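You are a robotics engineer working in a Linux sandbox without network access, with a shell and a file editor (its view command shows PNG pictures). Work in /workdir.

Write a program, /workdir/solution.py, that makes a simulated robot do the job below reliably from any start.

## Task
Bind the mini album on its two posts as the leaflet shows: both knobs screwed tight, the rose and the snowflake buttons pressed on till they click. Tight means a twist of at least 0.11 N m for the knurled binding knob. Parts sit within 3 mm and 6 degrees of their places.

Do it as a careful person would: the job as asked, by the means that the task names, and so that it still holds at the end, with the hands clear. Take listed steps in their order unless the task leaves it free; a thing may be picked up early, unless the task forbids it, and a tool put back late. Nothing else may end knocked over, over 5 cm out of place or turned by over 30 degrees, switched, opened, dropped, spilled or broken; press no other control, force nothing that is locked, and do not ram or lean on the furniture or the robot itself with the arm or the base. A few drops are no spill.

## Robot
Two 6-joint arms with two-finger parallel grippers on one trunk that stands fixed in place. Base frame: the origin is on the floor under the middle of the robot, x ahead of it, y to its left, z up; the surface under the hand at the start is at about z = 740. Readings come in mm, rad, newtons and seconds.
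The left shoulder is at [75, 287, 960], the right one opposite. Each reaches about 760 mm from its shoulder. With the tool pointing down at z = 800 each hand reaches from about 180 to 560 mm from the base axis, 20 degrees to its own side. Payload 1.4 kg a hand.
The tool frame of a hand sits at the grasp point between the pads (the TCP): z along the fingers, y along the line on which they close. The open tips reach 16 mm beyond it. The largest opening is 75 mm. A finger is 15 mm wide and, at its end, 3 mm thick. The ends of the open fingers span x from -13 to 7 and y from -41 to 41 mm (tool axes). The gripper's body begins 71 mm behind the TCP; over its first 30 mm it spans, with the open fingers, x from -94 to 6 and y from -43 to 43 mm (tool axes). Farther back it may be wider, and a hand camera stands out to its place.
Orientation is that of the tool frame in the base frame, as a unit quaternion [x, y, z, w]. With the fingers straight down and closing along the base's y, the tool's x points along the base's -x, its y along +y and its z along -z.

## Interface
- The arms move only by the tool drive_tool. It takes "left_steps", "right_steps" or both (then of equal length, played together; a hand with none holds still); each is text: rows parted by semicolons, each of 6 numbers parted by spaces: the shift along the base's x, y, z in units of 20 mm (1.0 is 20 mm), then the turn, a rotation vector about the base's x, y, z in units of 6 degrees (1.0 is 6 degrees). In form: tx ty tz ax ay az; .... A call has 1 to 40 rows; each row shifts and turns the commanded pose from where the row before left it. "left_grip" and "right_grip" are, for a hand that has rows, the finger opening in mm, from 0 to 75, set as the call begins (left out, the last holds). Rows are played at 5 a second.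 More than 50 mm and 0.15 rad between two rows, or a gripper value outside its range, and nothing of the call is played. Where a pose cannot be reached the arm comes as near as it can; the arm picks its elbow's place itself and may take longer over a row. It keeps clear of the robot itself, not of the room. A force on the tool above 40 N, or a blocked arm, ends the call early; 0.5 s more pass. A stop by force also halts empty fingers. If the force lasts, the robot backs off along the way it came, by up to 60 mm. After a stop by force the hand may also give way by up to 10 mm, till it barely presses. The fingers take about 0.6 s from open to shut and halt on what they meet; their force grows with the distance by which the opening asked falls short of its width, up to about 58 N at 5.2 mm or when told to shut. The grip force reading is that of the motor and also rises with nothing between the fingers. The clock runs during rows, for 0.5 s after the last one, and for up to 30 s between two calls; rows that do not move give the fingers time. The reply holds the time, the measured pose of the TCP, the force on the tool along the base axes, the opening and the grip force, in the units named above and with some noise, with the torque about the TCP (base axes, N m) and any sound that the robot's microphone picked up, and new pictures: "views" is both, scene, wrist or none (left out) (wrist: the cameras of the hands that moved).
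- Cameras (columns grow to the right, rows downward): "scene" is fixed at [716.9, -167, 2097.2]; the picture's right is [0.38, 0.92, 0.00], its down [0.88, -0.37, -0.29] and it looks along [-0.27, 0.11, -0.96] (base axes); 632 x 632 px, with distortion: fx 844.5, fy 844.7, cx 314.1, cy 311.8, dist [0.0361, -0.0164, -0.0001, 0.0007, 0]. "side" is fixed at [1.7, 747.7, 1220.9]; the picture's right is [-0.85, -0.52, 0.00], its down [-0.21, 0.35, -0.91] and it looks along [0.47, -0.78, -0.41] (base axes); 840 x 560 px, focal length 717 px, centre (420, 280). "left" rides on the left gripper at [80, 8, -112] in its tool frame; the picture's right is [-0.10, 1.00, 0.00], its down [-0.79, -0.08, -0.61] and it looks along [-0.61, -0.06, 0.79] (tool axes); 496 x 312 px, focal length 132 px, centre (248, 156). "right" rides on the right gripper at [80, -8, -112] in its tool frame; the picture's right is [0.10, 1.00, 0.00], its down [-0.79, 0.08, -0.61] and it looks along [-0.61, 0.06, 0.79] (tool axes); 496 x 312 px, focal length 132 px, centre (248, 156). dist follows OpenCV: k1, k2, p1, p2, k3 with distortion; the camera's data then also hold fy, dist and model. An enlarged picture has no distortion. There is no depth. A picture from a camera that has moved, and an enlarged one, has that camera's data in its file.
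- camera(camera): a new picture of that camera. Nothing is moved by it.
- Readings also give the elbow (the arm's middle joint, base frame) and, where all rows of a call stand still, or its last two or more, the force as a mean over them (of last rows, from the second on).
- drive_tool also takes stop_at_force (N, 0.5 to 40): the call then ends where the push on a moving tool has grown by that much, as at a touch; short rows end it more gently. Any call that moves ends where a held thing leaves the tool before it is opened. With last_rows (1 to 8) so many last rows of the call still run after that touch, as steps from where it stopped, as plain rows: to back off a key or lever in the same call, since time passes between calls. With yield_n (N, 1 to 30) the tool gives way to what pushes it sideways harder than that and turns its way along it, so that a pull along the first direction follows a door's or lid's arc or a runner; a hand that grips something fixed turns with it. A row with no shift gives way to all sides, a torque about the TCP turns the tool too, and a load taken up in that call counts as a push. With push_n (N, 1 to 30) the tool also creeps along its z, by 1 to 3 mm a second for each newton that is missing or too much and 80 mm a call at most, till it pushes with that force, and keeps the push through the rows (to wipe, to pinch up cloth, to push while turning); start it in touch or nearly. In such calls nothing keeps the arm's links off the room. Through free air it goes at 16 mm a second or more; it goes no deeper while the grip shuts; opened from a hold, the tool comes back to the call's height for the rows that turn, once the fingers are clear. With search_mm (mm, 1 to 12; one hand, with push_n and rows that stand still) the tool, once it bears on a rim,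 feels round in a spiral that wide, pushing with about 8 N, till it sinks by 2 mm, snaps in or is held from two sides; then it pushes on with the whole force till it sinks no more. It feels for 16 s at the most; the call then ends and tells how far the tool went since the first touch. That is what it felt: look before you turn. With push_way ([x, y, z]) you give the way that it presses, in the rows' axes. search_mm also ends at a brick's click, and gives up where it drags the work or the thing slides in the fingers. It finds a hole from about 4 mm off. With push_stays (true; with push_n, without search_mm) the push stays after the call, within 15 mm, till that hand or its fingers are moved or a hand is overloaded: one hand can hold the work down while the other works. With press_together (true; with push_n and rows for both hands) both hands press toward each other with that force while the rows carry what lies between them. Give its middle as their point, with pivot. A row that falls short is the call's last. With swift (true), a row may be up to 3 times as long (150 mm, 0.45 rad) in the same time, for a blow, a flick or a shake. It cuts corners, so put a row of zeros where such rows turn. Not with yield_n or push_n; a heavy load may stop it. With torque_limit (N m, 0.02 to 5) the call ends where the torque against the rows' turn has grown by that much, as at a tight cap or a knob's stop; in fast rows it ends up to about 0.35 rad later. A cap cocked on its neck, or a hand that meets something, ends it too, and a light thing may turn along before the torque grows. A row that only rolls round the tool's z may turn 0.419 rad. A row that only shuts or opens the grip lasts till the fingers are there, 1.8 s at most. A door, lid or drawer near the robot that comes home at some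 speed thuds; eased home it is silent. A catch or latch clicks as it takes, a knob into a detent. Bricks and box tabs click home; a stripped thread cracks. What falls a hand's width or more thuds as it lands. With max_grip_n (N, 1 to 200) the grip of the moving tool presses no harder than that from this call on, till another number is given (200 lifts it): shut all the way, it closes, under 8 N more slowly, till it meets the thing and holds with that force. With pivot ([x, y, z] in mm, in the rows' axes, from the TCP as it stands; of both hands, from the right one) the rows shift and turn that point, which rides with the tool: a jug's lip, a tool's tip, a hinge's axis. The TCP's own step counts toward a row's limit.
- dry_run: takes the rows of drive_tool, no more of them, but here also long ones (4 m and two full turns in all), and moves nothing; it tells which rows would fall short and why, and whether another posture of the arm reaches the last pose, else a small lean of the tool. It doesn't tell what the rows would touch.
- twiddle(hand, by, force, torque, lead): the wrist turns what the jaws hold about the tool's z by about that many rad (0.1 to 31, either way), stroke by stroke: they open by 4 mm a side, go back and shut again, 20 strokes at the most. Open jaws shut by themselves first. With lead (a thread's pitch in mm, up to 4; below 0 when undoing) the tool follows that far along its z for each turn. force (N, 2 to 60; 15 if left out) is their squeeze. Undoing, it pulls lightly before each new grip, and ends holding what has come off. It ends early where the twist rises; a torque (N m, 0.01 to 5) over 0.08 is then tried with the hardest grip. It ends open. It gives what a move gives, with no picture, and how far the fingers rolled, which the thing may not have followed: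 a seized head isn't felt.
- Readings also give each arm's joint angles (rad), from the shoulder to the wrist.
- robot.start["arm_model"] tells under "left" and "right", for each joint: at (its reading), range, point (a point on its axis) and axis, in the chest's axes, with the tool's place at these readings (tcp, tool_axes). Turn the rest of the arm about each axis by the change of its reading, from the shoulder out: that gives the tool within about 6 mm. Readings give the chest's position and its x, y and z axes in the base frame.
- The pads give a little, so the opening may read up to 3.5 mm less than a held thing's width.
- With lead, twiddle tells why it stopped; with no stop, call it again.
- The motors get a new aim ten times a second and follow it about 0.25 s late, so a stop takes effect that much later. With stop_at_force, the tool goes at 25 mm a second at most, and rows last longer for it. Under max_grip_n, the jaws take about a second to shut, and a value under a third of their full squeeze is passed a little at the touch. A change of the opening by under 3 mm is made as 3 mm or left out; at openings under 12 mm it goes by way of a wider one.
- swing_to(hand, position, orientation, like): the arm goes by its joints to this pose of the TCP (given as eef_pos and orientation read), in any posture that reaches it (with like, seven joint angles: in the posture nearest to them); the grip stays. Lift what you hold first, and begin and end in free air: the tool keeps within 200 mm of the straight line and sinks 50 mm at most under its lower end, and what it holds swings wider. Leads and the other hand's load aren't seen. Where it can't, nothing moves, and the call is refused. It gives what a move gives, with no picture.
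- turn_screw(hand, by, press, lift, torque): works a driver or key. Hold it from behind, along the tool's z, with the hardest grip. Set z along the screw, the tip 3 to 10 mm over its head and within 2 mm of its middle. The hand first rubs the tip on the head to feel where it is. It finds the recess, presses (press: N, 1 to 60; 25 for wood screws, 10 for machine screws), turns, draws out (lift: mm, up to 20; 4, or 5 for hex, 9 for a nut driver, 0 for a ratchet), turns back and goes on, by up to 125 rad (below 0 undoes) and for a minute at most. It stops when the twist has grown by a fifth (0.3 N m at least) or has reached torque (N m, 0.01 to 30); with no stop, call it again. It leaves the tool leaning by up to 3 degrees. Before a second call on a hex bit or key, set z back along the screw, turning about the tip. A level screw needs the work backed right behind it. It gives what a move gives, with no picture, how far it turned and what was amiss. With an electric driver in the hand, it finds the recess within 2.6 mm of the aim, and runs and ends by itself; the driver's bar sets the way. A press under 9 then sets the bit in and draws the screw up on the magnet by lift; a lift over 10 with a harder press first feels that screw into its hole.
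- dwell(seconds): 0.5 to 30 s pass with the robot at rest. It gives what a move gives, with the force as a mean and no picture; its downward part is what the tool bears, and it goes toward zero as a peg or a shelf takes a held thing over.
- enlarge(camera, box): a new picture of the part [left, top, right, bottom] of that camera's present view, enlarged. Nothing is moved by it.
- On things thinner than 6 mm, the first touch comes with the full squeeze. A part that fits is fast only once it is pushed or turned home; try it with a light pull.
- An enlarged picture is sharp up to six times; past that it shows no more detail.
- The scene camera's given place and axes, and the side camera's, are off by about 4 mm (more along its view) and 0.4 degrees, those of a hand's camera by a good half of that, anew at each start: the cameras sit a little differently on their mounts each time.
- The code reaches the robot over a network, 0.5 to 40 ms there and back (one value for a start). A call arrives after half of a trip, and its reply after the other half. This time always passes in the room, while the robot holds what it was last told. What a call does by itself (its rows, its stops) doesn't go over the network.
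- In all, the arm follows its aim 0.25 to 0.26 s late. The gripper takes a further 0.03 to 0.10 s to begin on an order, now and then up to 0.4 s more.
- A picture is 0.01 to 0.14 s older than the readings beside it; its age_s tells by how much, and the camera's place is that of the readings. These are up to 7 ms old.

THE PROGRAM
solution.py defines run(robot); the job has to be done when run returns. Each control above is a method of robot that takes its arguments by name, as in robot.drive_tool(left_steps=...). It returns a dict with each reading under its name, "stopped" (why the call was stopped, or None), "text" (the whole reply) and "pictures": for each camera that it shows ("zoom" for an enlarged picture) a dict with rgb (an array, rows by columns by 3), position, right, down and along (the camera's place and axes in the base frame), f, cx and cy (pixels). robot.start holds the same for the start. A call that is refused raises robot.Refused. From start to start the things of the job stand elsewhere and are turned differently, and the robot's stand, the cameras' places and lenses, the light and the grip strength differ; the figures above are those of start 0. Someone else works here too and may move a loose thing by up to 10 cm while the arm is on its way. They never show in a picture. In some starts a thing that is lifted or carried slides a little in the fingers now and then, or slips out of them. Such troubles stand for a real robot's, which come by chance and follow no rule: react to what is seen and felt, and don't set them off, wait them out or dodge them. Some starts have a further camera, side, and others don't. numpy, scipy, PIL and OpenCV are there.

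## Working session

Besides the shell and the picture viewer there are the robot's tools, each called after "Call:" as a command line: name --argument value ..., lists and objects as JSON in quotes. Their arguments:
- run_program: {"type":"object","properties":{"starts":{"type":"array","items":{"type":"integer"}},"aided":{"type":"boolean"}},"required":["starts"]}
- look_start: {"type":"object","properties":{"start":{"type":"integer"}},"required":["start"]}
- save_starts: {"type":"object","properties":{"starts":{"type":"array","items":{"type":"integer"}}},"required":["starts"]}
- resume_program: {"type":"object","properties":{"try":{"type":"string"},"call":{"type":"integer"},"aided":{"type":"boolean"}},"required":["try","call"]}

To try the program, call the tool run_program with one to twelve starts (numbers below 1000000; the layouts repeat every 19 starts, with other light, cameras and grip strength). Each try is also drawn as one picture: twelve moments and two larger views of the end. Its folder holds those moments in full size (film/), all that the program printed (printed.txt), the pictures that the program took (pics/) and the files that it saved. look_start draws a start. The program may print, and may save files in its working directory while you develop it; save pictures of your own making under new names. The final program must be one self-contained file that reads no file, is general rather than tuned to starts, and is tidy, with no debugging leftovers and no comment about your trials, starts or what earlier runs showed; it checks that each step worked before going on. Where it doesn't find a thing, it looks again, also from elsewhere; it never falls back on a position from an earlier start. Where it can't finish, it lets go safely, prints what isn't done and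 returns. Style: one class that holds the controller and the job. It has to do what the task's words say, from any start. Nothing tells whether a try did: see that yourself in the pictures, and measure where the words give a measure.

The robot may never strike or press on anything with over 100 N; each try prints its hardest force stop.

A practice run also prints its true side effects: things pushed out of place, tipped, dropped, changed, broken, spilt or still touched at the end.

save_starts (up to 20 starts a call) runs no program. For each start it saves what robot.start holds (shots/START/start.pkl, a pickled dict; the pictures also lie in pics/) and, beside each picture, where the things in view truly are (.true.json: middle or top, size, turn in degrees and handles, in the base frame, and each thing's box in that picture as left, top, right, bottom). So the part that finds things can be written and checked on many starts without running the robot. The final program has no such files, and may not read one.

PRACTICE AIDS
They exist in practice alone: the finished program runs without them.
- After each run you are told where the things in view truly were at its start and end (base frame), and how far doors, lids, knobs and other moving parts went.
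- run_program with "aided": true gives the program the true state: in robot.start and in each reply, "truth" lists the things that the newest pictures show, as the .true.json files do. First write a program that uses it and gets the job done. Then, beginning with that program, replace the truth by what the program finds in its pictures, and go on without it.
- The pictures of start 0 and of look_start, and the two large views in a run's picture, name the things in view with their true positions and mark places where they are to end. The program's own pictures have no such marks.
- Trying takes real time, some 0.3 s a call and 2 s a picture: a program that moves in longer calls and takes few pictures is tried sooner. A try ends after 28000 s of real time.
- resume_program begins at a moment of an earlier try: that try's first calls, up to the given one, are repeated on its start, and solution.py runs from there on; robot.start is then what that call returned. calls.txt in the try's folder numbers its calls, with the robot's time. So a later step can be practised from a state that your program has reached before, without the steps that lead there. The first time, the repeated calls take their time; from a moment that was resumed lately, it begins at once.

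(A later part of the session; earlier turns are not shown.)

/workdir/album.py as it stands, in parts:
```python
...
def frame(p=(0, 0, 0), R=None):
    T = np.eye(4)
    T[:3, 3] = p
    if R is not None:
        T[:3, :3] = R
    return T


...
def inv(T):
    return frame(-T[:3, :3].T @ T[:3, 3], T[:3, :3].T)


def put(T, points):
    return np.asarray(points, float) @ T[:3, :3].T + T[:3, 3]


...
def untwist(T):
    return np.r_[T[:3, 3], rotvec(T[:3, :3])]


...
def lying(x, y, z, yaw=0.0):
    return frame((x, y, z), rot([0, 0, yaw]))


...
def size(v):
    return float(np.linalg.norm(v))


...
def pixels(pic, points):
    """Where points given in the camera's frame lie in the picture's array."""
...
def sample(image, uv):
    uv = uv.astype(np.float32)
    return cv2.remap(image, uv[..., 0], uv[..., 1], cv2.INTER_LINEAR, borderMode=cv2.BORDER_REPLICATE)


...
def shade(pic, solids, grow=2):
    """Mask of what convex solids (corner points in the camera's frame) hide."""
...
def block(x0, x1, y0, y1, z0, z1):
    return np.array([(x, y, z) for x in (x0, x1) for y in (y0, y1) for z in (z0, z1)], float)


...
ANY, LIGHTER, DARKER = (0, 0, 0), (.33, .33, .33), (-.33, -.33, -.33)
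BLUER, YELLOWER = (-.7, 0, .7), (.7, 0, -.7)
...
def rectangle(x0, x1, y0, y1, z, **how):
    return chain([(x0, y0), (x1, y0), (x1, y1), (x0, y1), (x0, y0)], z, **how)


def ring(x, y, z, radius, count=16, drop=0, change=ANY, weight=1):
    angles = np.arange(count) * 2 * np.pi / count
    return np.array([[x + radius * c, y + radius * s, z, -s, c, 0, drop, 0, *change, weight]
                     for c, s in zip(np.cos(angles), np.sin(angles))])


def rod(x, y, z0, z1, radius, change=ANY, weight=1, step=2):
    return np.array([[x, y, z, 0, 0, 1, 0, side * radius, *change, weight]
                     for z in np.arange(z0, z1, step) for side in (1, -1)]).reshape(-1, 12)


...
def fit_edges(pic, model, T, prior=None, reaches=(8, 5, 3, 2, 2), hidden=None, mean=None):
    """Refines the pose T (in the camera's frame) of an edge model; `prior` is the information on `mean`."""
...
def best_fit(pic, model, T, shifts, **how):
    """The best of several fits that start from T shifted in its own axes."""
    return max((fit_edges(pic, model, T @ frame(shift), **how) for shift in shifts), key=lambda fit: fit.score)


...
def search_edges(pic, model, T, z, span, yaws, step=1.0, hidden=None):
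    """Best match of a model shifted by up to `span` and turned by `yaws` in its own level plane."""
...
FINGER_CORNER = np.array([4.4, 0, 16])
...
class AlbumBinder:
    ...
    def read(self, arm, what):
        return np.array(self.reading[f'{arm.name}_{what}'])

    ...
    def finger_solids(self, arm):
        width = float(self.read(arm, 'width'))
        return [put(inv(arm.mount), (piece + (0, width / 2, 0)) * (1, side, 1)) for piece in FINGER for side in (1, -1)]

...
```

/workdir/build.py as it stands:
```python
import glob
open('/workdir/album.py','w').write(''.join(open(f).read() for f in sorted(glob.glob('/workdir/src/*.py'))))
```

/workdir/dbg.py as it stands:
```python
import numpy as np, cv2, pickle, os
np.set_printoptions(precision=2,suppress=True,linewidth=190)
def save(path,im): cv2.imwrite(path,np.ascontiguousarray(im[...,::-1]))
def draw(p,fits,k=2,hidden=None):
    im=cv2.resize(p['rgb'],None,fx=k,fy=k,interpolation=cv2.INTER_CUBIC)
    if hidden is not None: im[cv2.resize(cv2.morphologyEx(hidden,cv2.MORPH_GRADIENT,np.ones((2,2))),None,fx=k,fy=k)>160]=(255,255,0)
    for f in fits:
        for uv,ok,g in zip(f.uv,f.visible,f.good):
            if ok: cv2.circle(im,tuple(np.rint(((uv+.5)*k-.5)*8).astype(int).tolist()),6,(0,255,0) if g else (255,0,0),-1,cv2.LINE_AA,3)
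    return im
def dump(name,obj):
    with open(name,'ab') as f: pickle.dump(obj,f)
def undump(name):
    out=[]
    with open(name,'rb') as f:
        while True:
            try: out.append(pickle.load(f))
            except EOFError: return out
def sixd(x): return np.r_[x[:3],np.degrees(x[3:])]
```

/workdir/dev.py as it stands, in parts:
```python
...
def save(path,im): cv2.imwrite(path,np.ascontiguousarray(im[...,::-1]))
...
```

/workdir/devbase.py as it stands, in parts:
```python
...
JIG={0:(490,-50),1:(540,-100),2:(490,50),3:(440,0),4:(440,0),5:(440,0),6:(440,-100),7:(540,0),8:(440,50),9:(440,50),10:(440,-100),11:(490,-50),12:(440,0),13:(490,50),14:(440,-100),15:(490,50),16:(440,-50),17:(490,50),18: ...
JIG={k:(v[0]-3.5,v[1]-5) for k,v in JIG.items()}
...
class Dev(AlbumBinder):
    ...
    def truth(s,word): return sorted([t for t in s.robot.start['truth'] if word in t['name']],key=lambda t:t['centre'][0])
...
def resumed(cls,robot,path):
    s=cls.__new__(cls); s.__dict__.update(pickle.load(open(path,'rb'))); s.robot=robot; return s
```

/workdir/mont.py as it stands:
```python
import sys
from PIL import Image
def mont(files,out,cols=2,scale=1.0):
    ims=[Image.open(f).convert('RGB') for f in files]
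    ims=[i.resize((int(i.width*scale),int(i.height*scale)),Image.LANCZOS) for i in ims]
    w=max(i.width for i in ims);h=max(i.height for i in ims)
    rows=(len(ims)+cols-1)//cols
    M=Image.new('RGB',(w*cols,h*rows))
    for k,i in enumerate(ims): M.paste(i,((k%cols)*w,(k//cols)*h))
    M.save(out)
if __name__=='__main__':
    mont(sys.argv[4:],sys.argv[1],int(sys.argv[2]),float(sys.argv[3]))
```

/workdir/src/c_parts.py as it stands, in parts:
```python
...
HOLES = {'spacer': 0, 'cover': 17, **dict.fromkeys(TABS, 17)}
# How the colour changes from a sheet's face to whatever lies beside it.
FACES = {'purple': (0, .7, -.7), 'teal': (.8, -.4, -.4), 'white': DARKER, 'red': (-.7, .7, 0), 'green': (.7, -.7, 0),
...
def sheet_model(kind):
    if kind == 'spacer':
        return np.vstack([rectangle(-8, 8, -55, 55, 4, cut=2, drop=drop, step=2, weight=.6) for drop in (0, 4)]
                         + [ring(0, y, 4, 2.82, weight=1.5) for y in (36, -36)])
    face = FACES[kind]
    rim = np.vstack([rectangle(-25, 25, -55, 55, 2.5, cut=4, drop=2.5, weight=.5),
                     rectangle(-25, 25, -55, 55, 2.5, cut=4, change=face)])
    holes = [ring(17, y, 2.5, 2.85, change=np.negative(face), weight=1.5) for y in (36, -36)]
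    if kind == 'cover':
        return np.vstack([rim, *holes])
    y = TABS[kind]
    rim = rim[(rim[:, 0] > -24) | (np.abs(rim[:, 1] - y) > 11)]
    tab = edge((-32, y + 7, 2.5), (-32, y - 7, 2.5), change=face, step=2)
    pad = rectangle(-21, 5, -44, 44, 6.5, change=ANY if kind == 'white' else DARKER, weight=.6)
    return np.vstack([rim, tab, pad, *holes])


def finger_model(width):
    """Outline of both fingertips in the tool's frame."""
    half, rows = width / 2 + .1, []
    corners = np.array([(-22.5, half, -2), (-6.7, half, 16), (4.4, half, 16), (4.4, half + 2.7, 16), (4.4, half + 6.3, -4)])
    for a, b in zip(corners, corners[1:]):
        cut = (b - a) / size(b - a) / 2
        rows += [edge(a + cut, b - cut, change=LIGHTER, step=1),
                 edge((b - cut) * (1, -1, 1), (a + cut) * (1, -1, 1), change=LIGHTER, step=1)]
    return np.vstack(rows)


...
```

View /workdir/tmp/a.png

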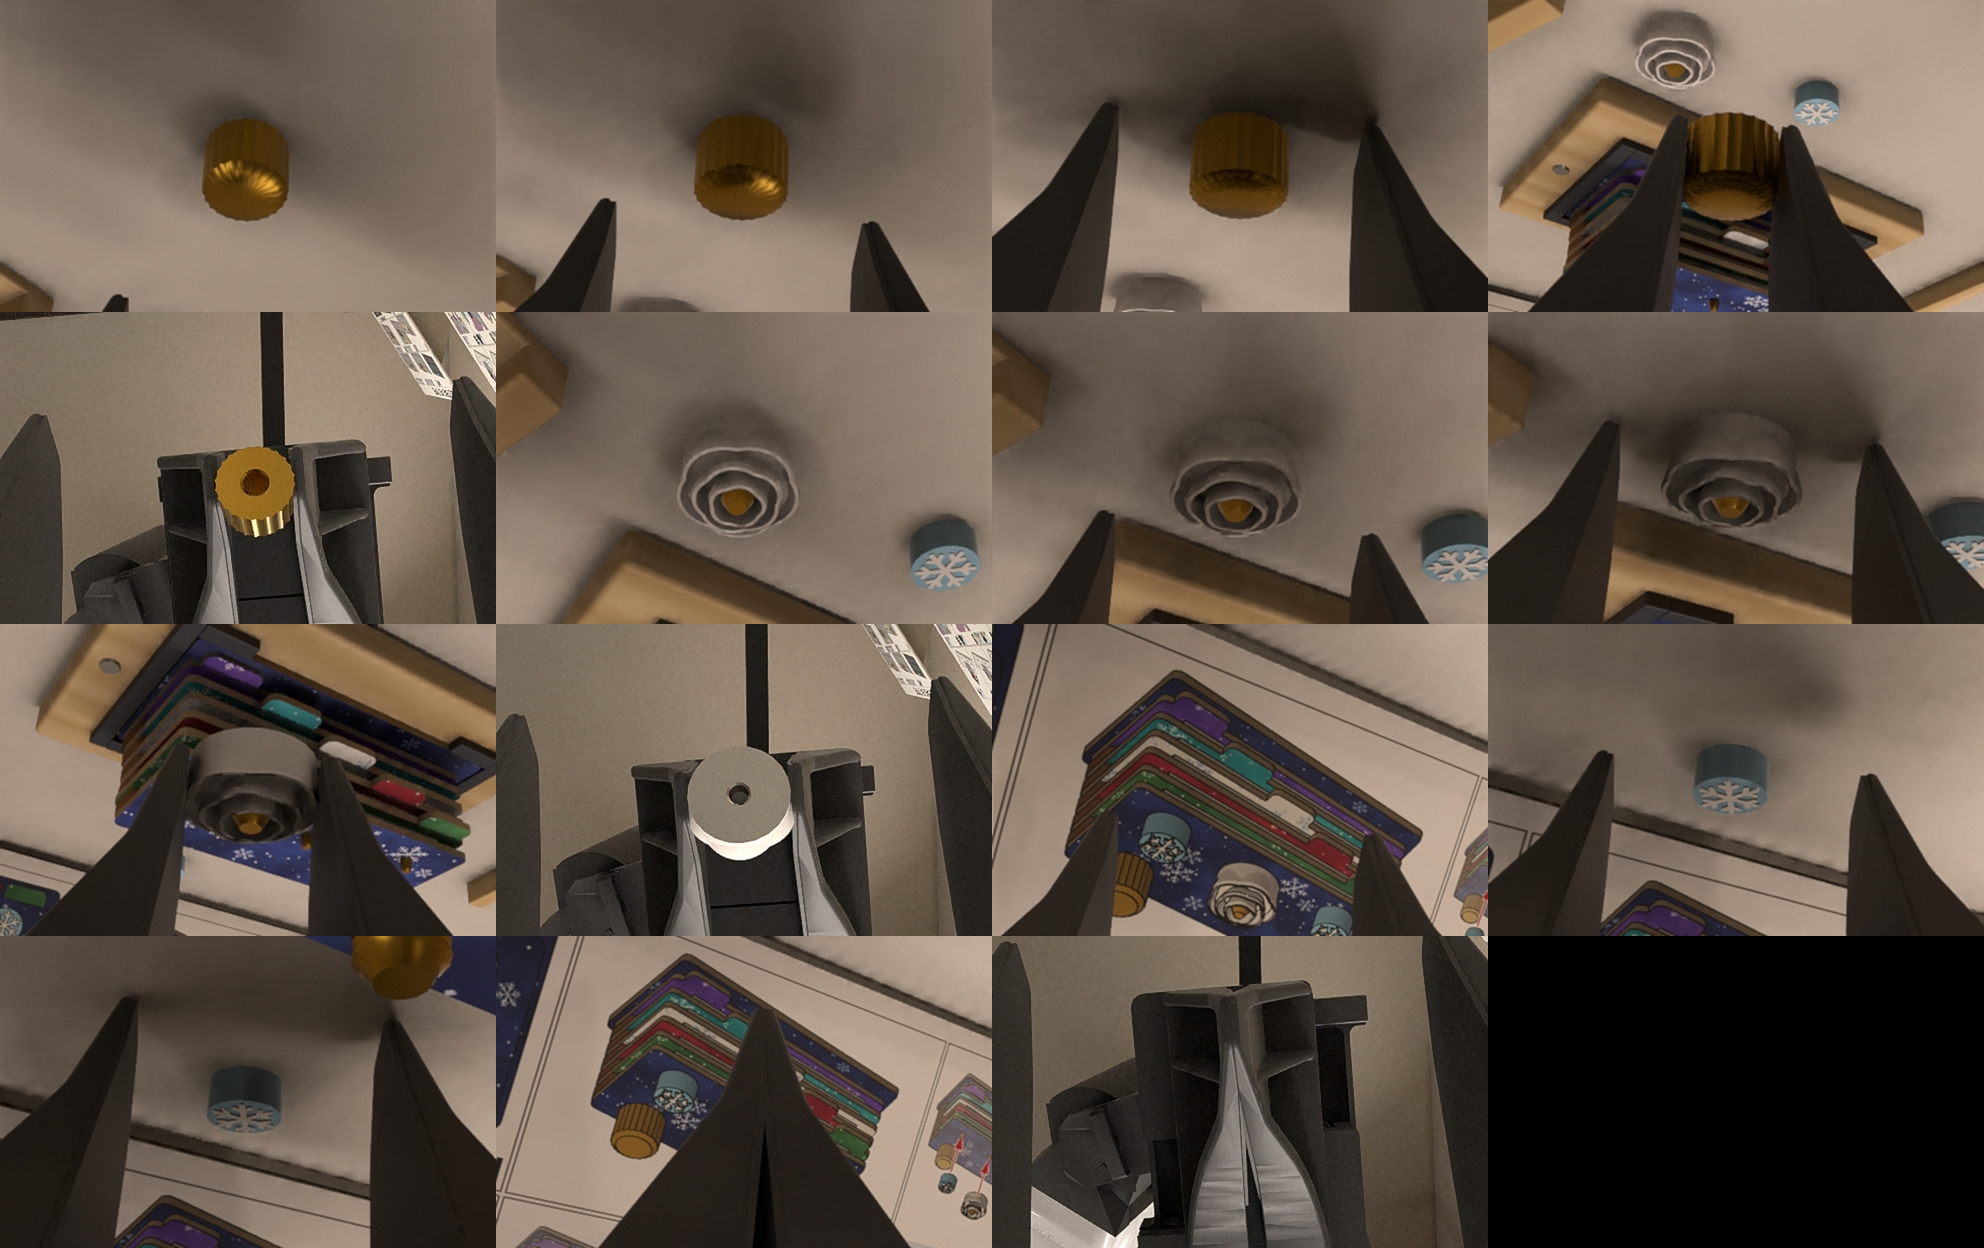

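```bash
cd /workdir && python mont.py tmp/a.png 3 0.62 $(ls runs/017_start0/d*.jpg | grep "cam\|wide\|cover\|stud")
```

```text
(no output)
```

View /workdir/tmp/a.png

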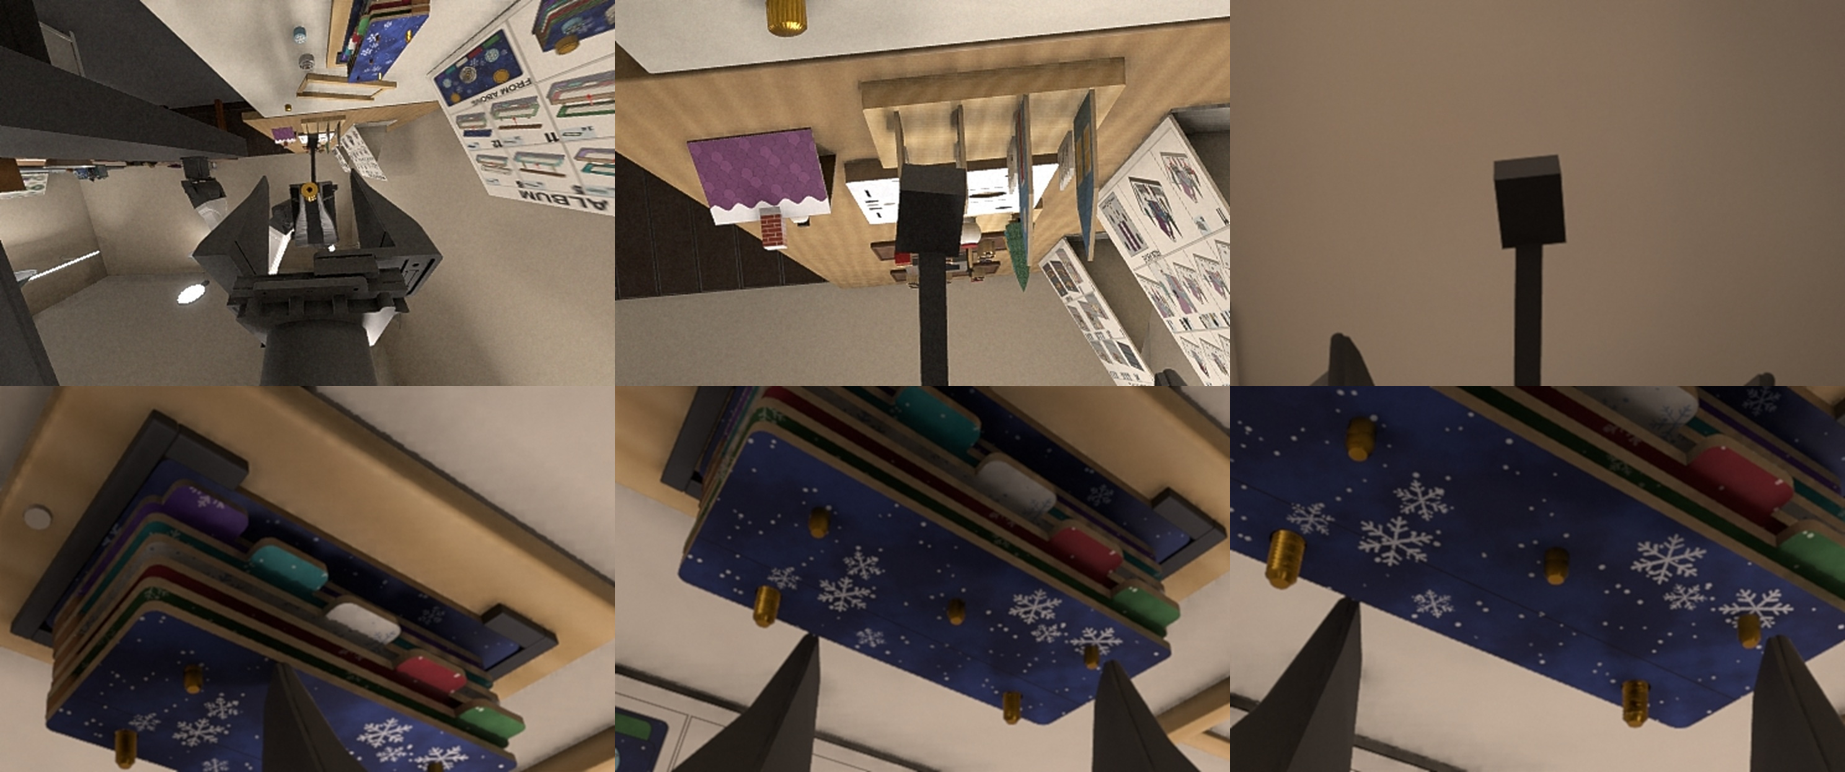

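```bash
cd /workdir
python - <<'EOF'
from devbase import *
import dev
for n in range(19):
    j=np.array(JIG[n]); T=dev.truth(n)
    print(n,j,' '.join(f"{t['name'].split()[-1][0]}{tuple(int(v) for v in np.array(t['centre'][:2])-j)}".replace(' ','') for t in sorted(T,key=lambda t:t['name']) if any(w in t['name'] for w in ('knob','rose','button'))))
L=undump('runs/017_start0/log.pkl')
ims=[]
for e in L:
    if e['tag'] in ('knob50','knob0','knobheld','rose50','rose0','roseheld','button20','button0'):
        k=e['tag'][:4]; P={'knob':(327,-149),'rose':(405,-123),'butt':(616,-42)}[k]
        C=e['tool']@e['arm'].mount
        c=np.array([*P,740.]) if 'held' not in e['tag'] else put(e['tool'],FINGER_CORNER)
        d=c-C[:3,3]; d[2]=0; d/=size(d); side=np.cross(d,(0,0,1))
        # vertical plane through the axis, facing the camera
        u,v=np.meshgrid(np.arange(-16,16,.08),np.arange(26,-10,-.08))
        im=sample(e['pic']['rgb'],pixels(e['pic'],put(inv(C),c+u[...,None]*side+v[...,None]*np.array([0,0,1.]))))
        im=np.clip(im*1.5,0,255).astype(np.uint8); im[::25,::4]=255; im[::4,::25]=255
        print(e['tag'],np.degrees(np.arctan2(C[2,3]-c[2],size((c-C[:3,3])[:2]))))
        ims.append(im)
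save('tmp/a.png',np.vstack([np.hstack(ims[:4]),np.hstack(ims[4:])]))
EOF
```

```text
0 [486.5 -55. ] k(-159,-94) k(-143,-256) r(-81,-68) b(129,13) b(-87,-14)
1 [ 536.5 -105. ] k(108,-18) k(-162,-186) r(-182,169) b(-81,-258) b(-119,-135)
2 [486.5  45. ] k(-149,33) k(-115,-306) r(-170,-255) b(-34,-290) b(144,-240)
3 [436.5  -5. ] k(112,-292) k(-173,-85) r(-119,64) b(113,-86) b(-126,-76)
4 [436.5  -5. ] k(102,59) k(-93,13) r(-166,63) b(-15,-238) b(48,-278)
5 [436.5  -5. ] k(112,65) k(53,-107) r(-180,26) b(137,-88) b(-137,-108)
6 [ 436.5 -105. ] k(135,-257) k(80,-69) r(-169,-197) b(-192,-116) b(76,-271)
7 [536.5  -5. ] k(-78,-70) k(-194,-107) r(-188,18) b(-136,55) b(-142,-235)
8 [436.5  45. ] k(129,-274) k(237,-217) r(-110,-41) b(-108,-278) b(-192,-269)
9 [436.5  45. ] k(-179,-247) k(-204,-155) r(-155,-73) b(95,-277) b(-101,-281)
10 [ 436.5 -105. ] k(-35,-308) k(117,-190) r(-162,19) b(99,-132) b(-105,-12)
11 [486.5 -55. ] k(-83,-272) k(-167,-217) r(-171,-297) b(119,-301) b(-119,3)
12 [436.5  -5. ] k(-133,-307) k(95,-304) r(-176,-153) b(-204,-250) b(-66,-91)
13 [486.5  45. ] k(-107,-41) k(-28,-286) r(91,-44) b(-175,-240) b(-134,-178)
14 [ 436.5 -105. ] k(126,-32) k(79,-52) r(-107,-285) b(102,-264) b(-100,-87)
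15 [486.5  45. ] k(-184,-191) k(-122,-166) r(-110,-12) b(-141,-266) b(-204,-135)
16 [436.5 -55. ] k(-143,-25) k(106,-20) r(-135,38) b(63,-273) b(-156,-161)
17 [486.5  45. ] k(-13,-297) k(-191,-199) r(-169,53) b(89,-50) b(-97,37)
18 [436.5  -5. ] k(234,-232) k(49,-249) r(-41,-289) b(85,10) b(-173,-81)
knob50 46.62866264383424
knob0 33.36760635091259
knobheld 34.473789673460345
rose50 47.41082244967137
rose0 33.536445821587506
roseheld 33.92375859464788
button20 31.38891694309317
button0 28.40812476636333
```

View /workdir/tmp/a.png

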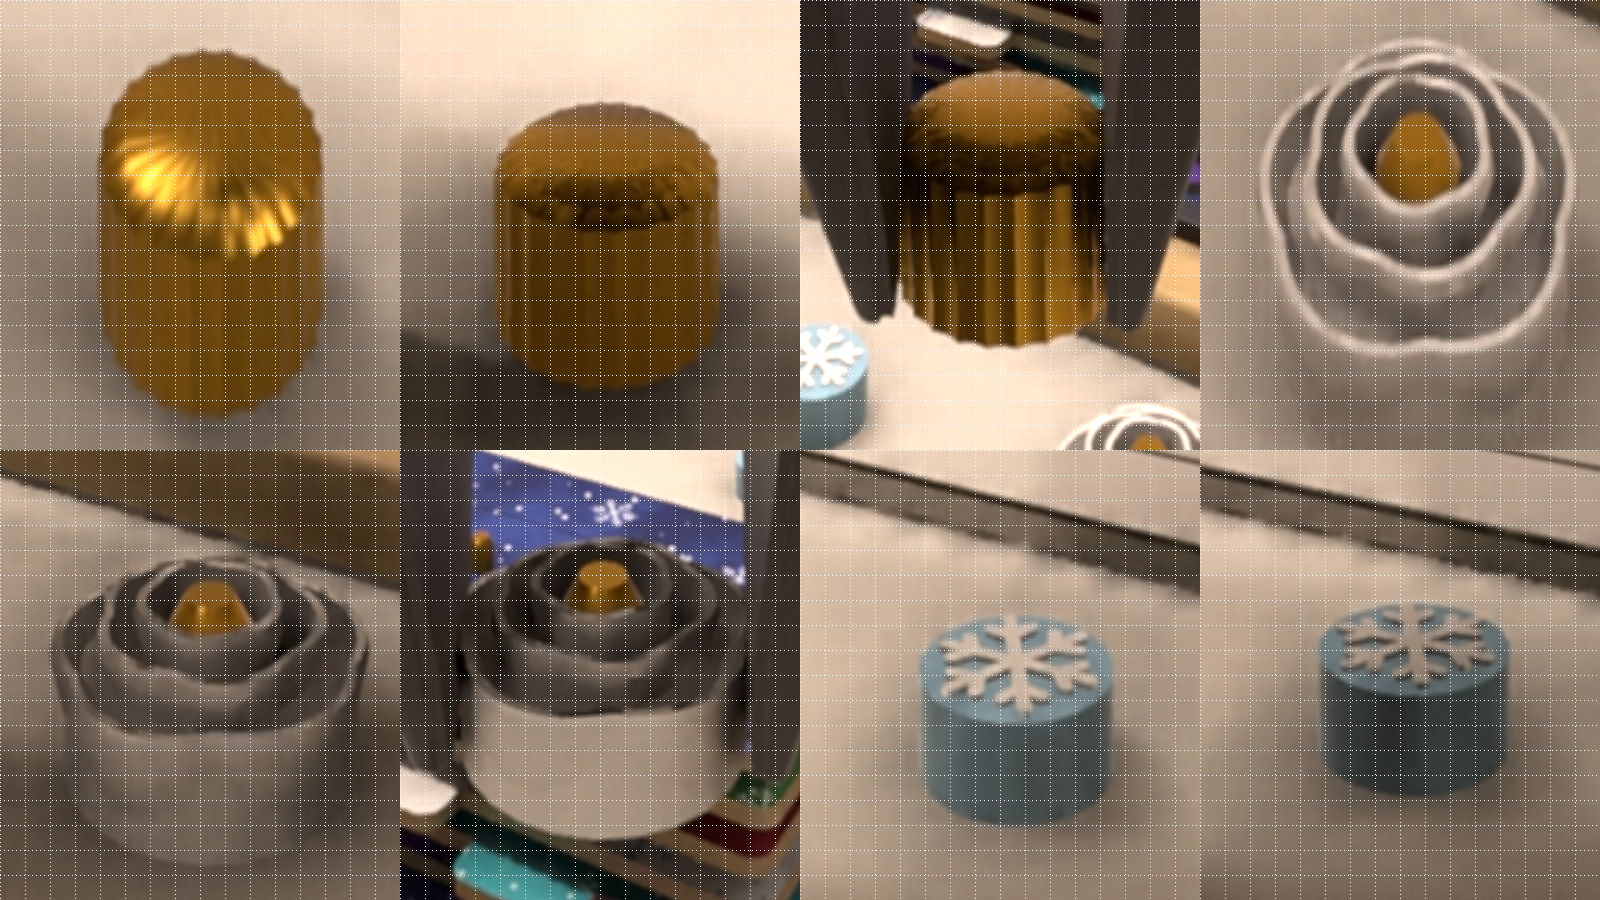

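```bash
cd /workdir && python - <<'EOF'
s=open('src/c_parts.py').read()
def rep(a,b):
    global s
    assert s.count(a)>=1,a
    s=s.replace(a,b)
rep('''# How the colour changes''','''STUDS = np.array([(-7, 0, 7), (-13, 37, 7), (-13, -37, 7)])
ROUND = {'knob': (9, 11.3), 'button': (7.8, 7.4), 'rose': (12, 9)}
# How the colour changes''')
rep('''def finger_model''','''def round_model(kind):
    radius, height = ROUND[kind]
    change = {'knob': BLUER, 'button': ANY, 'rose': ANY}[kind]
    rows = [ring(0, 0, height, radius, 48, height, change), rod(0, 0, 1, height, radius, change, step=1)]
    if kind == 'button':
        rows.append(ring(0, 0, height, radius, 32, weight=.5))
    if kind == 'rose':
        rows += [ring(0, 0, 13, 1.8, 8, change=BLUER), rod(0, 0, 11, 13, 2.4, BLUER, 2, .7)]
    return np.vstack(rows)


def top_model():
    """The front cover on the posts, with its studs."""
    rows = [rectangle(-25, 25, -55, 55, 2.4, cut=4, change=YELLOWER)]
    rows += [rod(x, y, 3.4, 6.3, 1.9, BLUER, 1.5, .7) for x, y, _ in STUDS]
    rows += [rod(17, y, 4, 9.5, 2.15, BLUER, .7, 1) for y in (36, -36)]
    return np.vstack(rows)


def finger_model''')
rep('''    if kind == 'spacer':
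        solids = [block(-8, 8, -55, 55, 0, 4)]
''','''    if kind in ROUND:
        radius, height = ROUND[kind]
        solids = [np.vstack([ring(0, 0, z, radius + .5)[:, :3] for z in (0, height + 2)])]
    elif kind == 'spacer':
        solids = [block(-8, 8, -55, 55, 0, 4)]
''')
open('src/c_parts.py','w').write(s)
EOF
python build.py; python - <<'EOF'
from devbase import *
L=undump('runs/017_start0/log.pkl')
ims=[]
s=resumed(Dev,None,'/workdir/runs/016_start0/state.pkl')
for e in L:
    k=e['tag']
    C=e['tool']@e['arm'].mount
    s.reading={'right_width':e['width']}
    if k in ('knob50','knob20','knob0','knobshut','knobheld','rose50','rose0','roseshut','roseheld','button20','button0'):
        kind={'knob':'knob','rose':'rose','butt':'button'}[k[:4]]; P=lying(*{'knob':(327,-149),'rose':(405,-123),'button':(616,-42)}[kind],740)
        T=inv(C)@P
        if 'held' in k: T=last
        hid=shade(e['pic'],s.finger_solids(e['arm']))
        m=round_model(kind)
        st=search_edges(e['pic'],m,T,5,8,[0],.5,hid)[1]
        f=fit_edges(e['pic'],m,st,np.diag([.01,.01,10,1e5,1e5,1e5]),(8,5,3,2,2),hid)
        g=fit_edges(e['pic'],m,f.T,np.diag([.01,.01,.01,1e5,1e5,1e5]),(3,2,2,2),hid)
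        last=f.T
        print(k,'%.2f %d'%(f.share,f.score),untwist(inv(T)@f.T)[:3],'free z',untwist(inv(T)@g.T)[:3],'%.2f'%g.share, 'in tool',(e['arm'].mount@f.T)[:3,3])
        ims.append(draw(e['pic'],[f],1,hid))
    if k in('cover','stud') and len(ims)<15:
        T=inv(C)@s.jig@frame((3.5,0,34)); hid=shade(e['pic'],s.finger_solids(e['arm']))
        f=best_fit(e['pic'],top_model(),T,[(0,0,0),(0,0,-3),(0,0,3)],prior=np.diag([.01,.01,.01,1e3,1e3,1e3]),hidden=hid)
        print(k,'%.2f %d'%(f.share,f.score),sixd(untwist(inv(T)@f.T)))
        ims.append(draw(e['pic'],[f],1,hid))
    if k=='jig': ims.append(draw(e['pic'],[e['fit']],1,e['hidden']))
while len(ims)%4: ims.append(ims[0]*0)
save('tmp/a.png',np.vstack([np.hstack(ims[i:i+4]) for i in range(0,len(ims),4)]))
EOF
```

```text
knob50 0.99 18 [2.64 0.67 0.03] free z [2.16 0.32 0.62] 0.97 in tool [15.72 -2.51 62.62]
knob20 1.00 19 [2.28 0.82 0.05] free z [2.04 0.66 0.28] 0.99 in tool [ 7.16  0.24 36.74]
knob0 0.86 14 [1.82 0.59 0.05] free z [1.29 0.22 0.52] 0.84 in tool [-2.76  0.49 18.76]
knobshut 0.62 5 [ 2.94 -0.01 -0.  ] free z [ 1.47 -0.82  1.18] 0.75 in tool [-1.03 -0.22 18.05]
knobheld 0.47 5 [ 0.34  0.01 -0.01] free z [ 0.56  0.14 -0.19] 0.47 in tool [-1.29 -0.38 18.18]
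rose50 0.32 8 [ 0.95  0.05 -0.01] free z [ 1.27  0.22 -0.35] 0.32 in tool [23.15 -0.46 63.98]
rose0 0.40 9 [2.23 0.18 0.07] free z [ 1.04 -0.45  1.03] 0.54 in tool [-1.14 -1.56 18.55]
roseshut 0.35 5 [2.23 1.98 0.01] free z [-0.43  0.29  1.53] 0.60 in tool [-1.04 -0.02 18.52]
roseheld 0.57 12 [-1.01 -0.52  0.02] free z [-1.77 -0.91  0.64] 0.65 in tool [-0.01 -0.02 18.01]
button20 0.52 14 [ 1.85 -0.47 -0.02] free z [ 3.9   0.51 -1.49] 0.59 in tool [-8.73 -0.13 37.73]
button0 0.67 19 [6.16 1.9  0.04] free z [5.1  1.35 0.56] 0.68 in tool [-23.7   -0.9   30.09]
cover 0.23 11 [ 2.85  1.99  0.71  0.03  0.01 -1.02]
cover 0.90 69 [-0.18  0.28 -0.47 -0.12 -0.25 -0.06]
stud 0.85 57 [-0.29  0.19 -0.31 -0.13 -0.3  -0.08]
```

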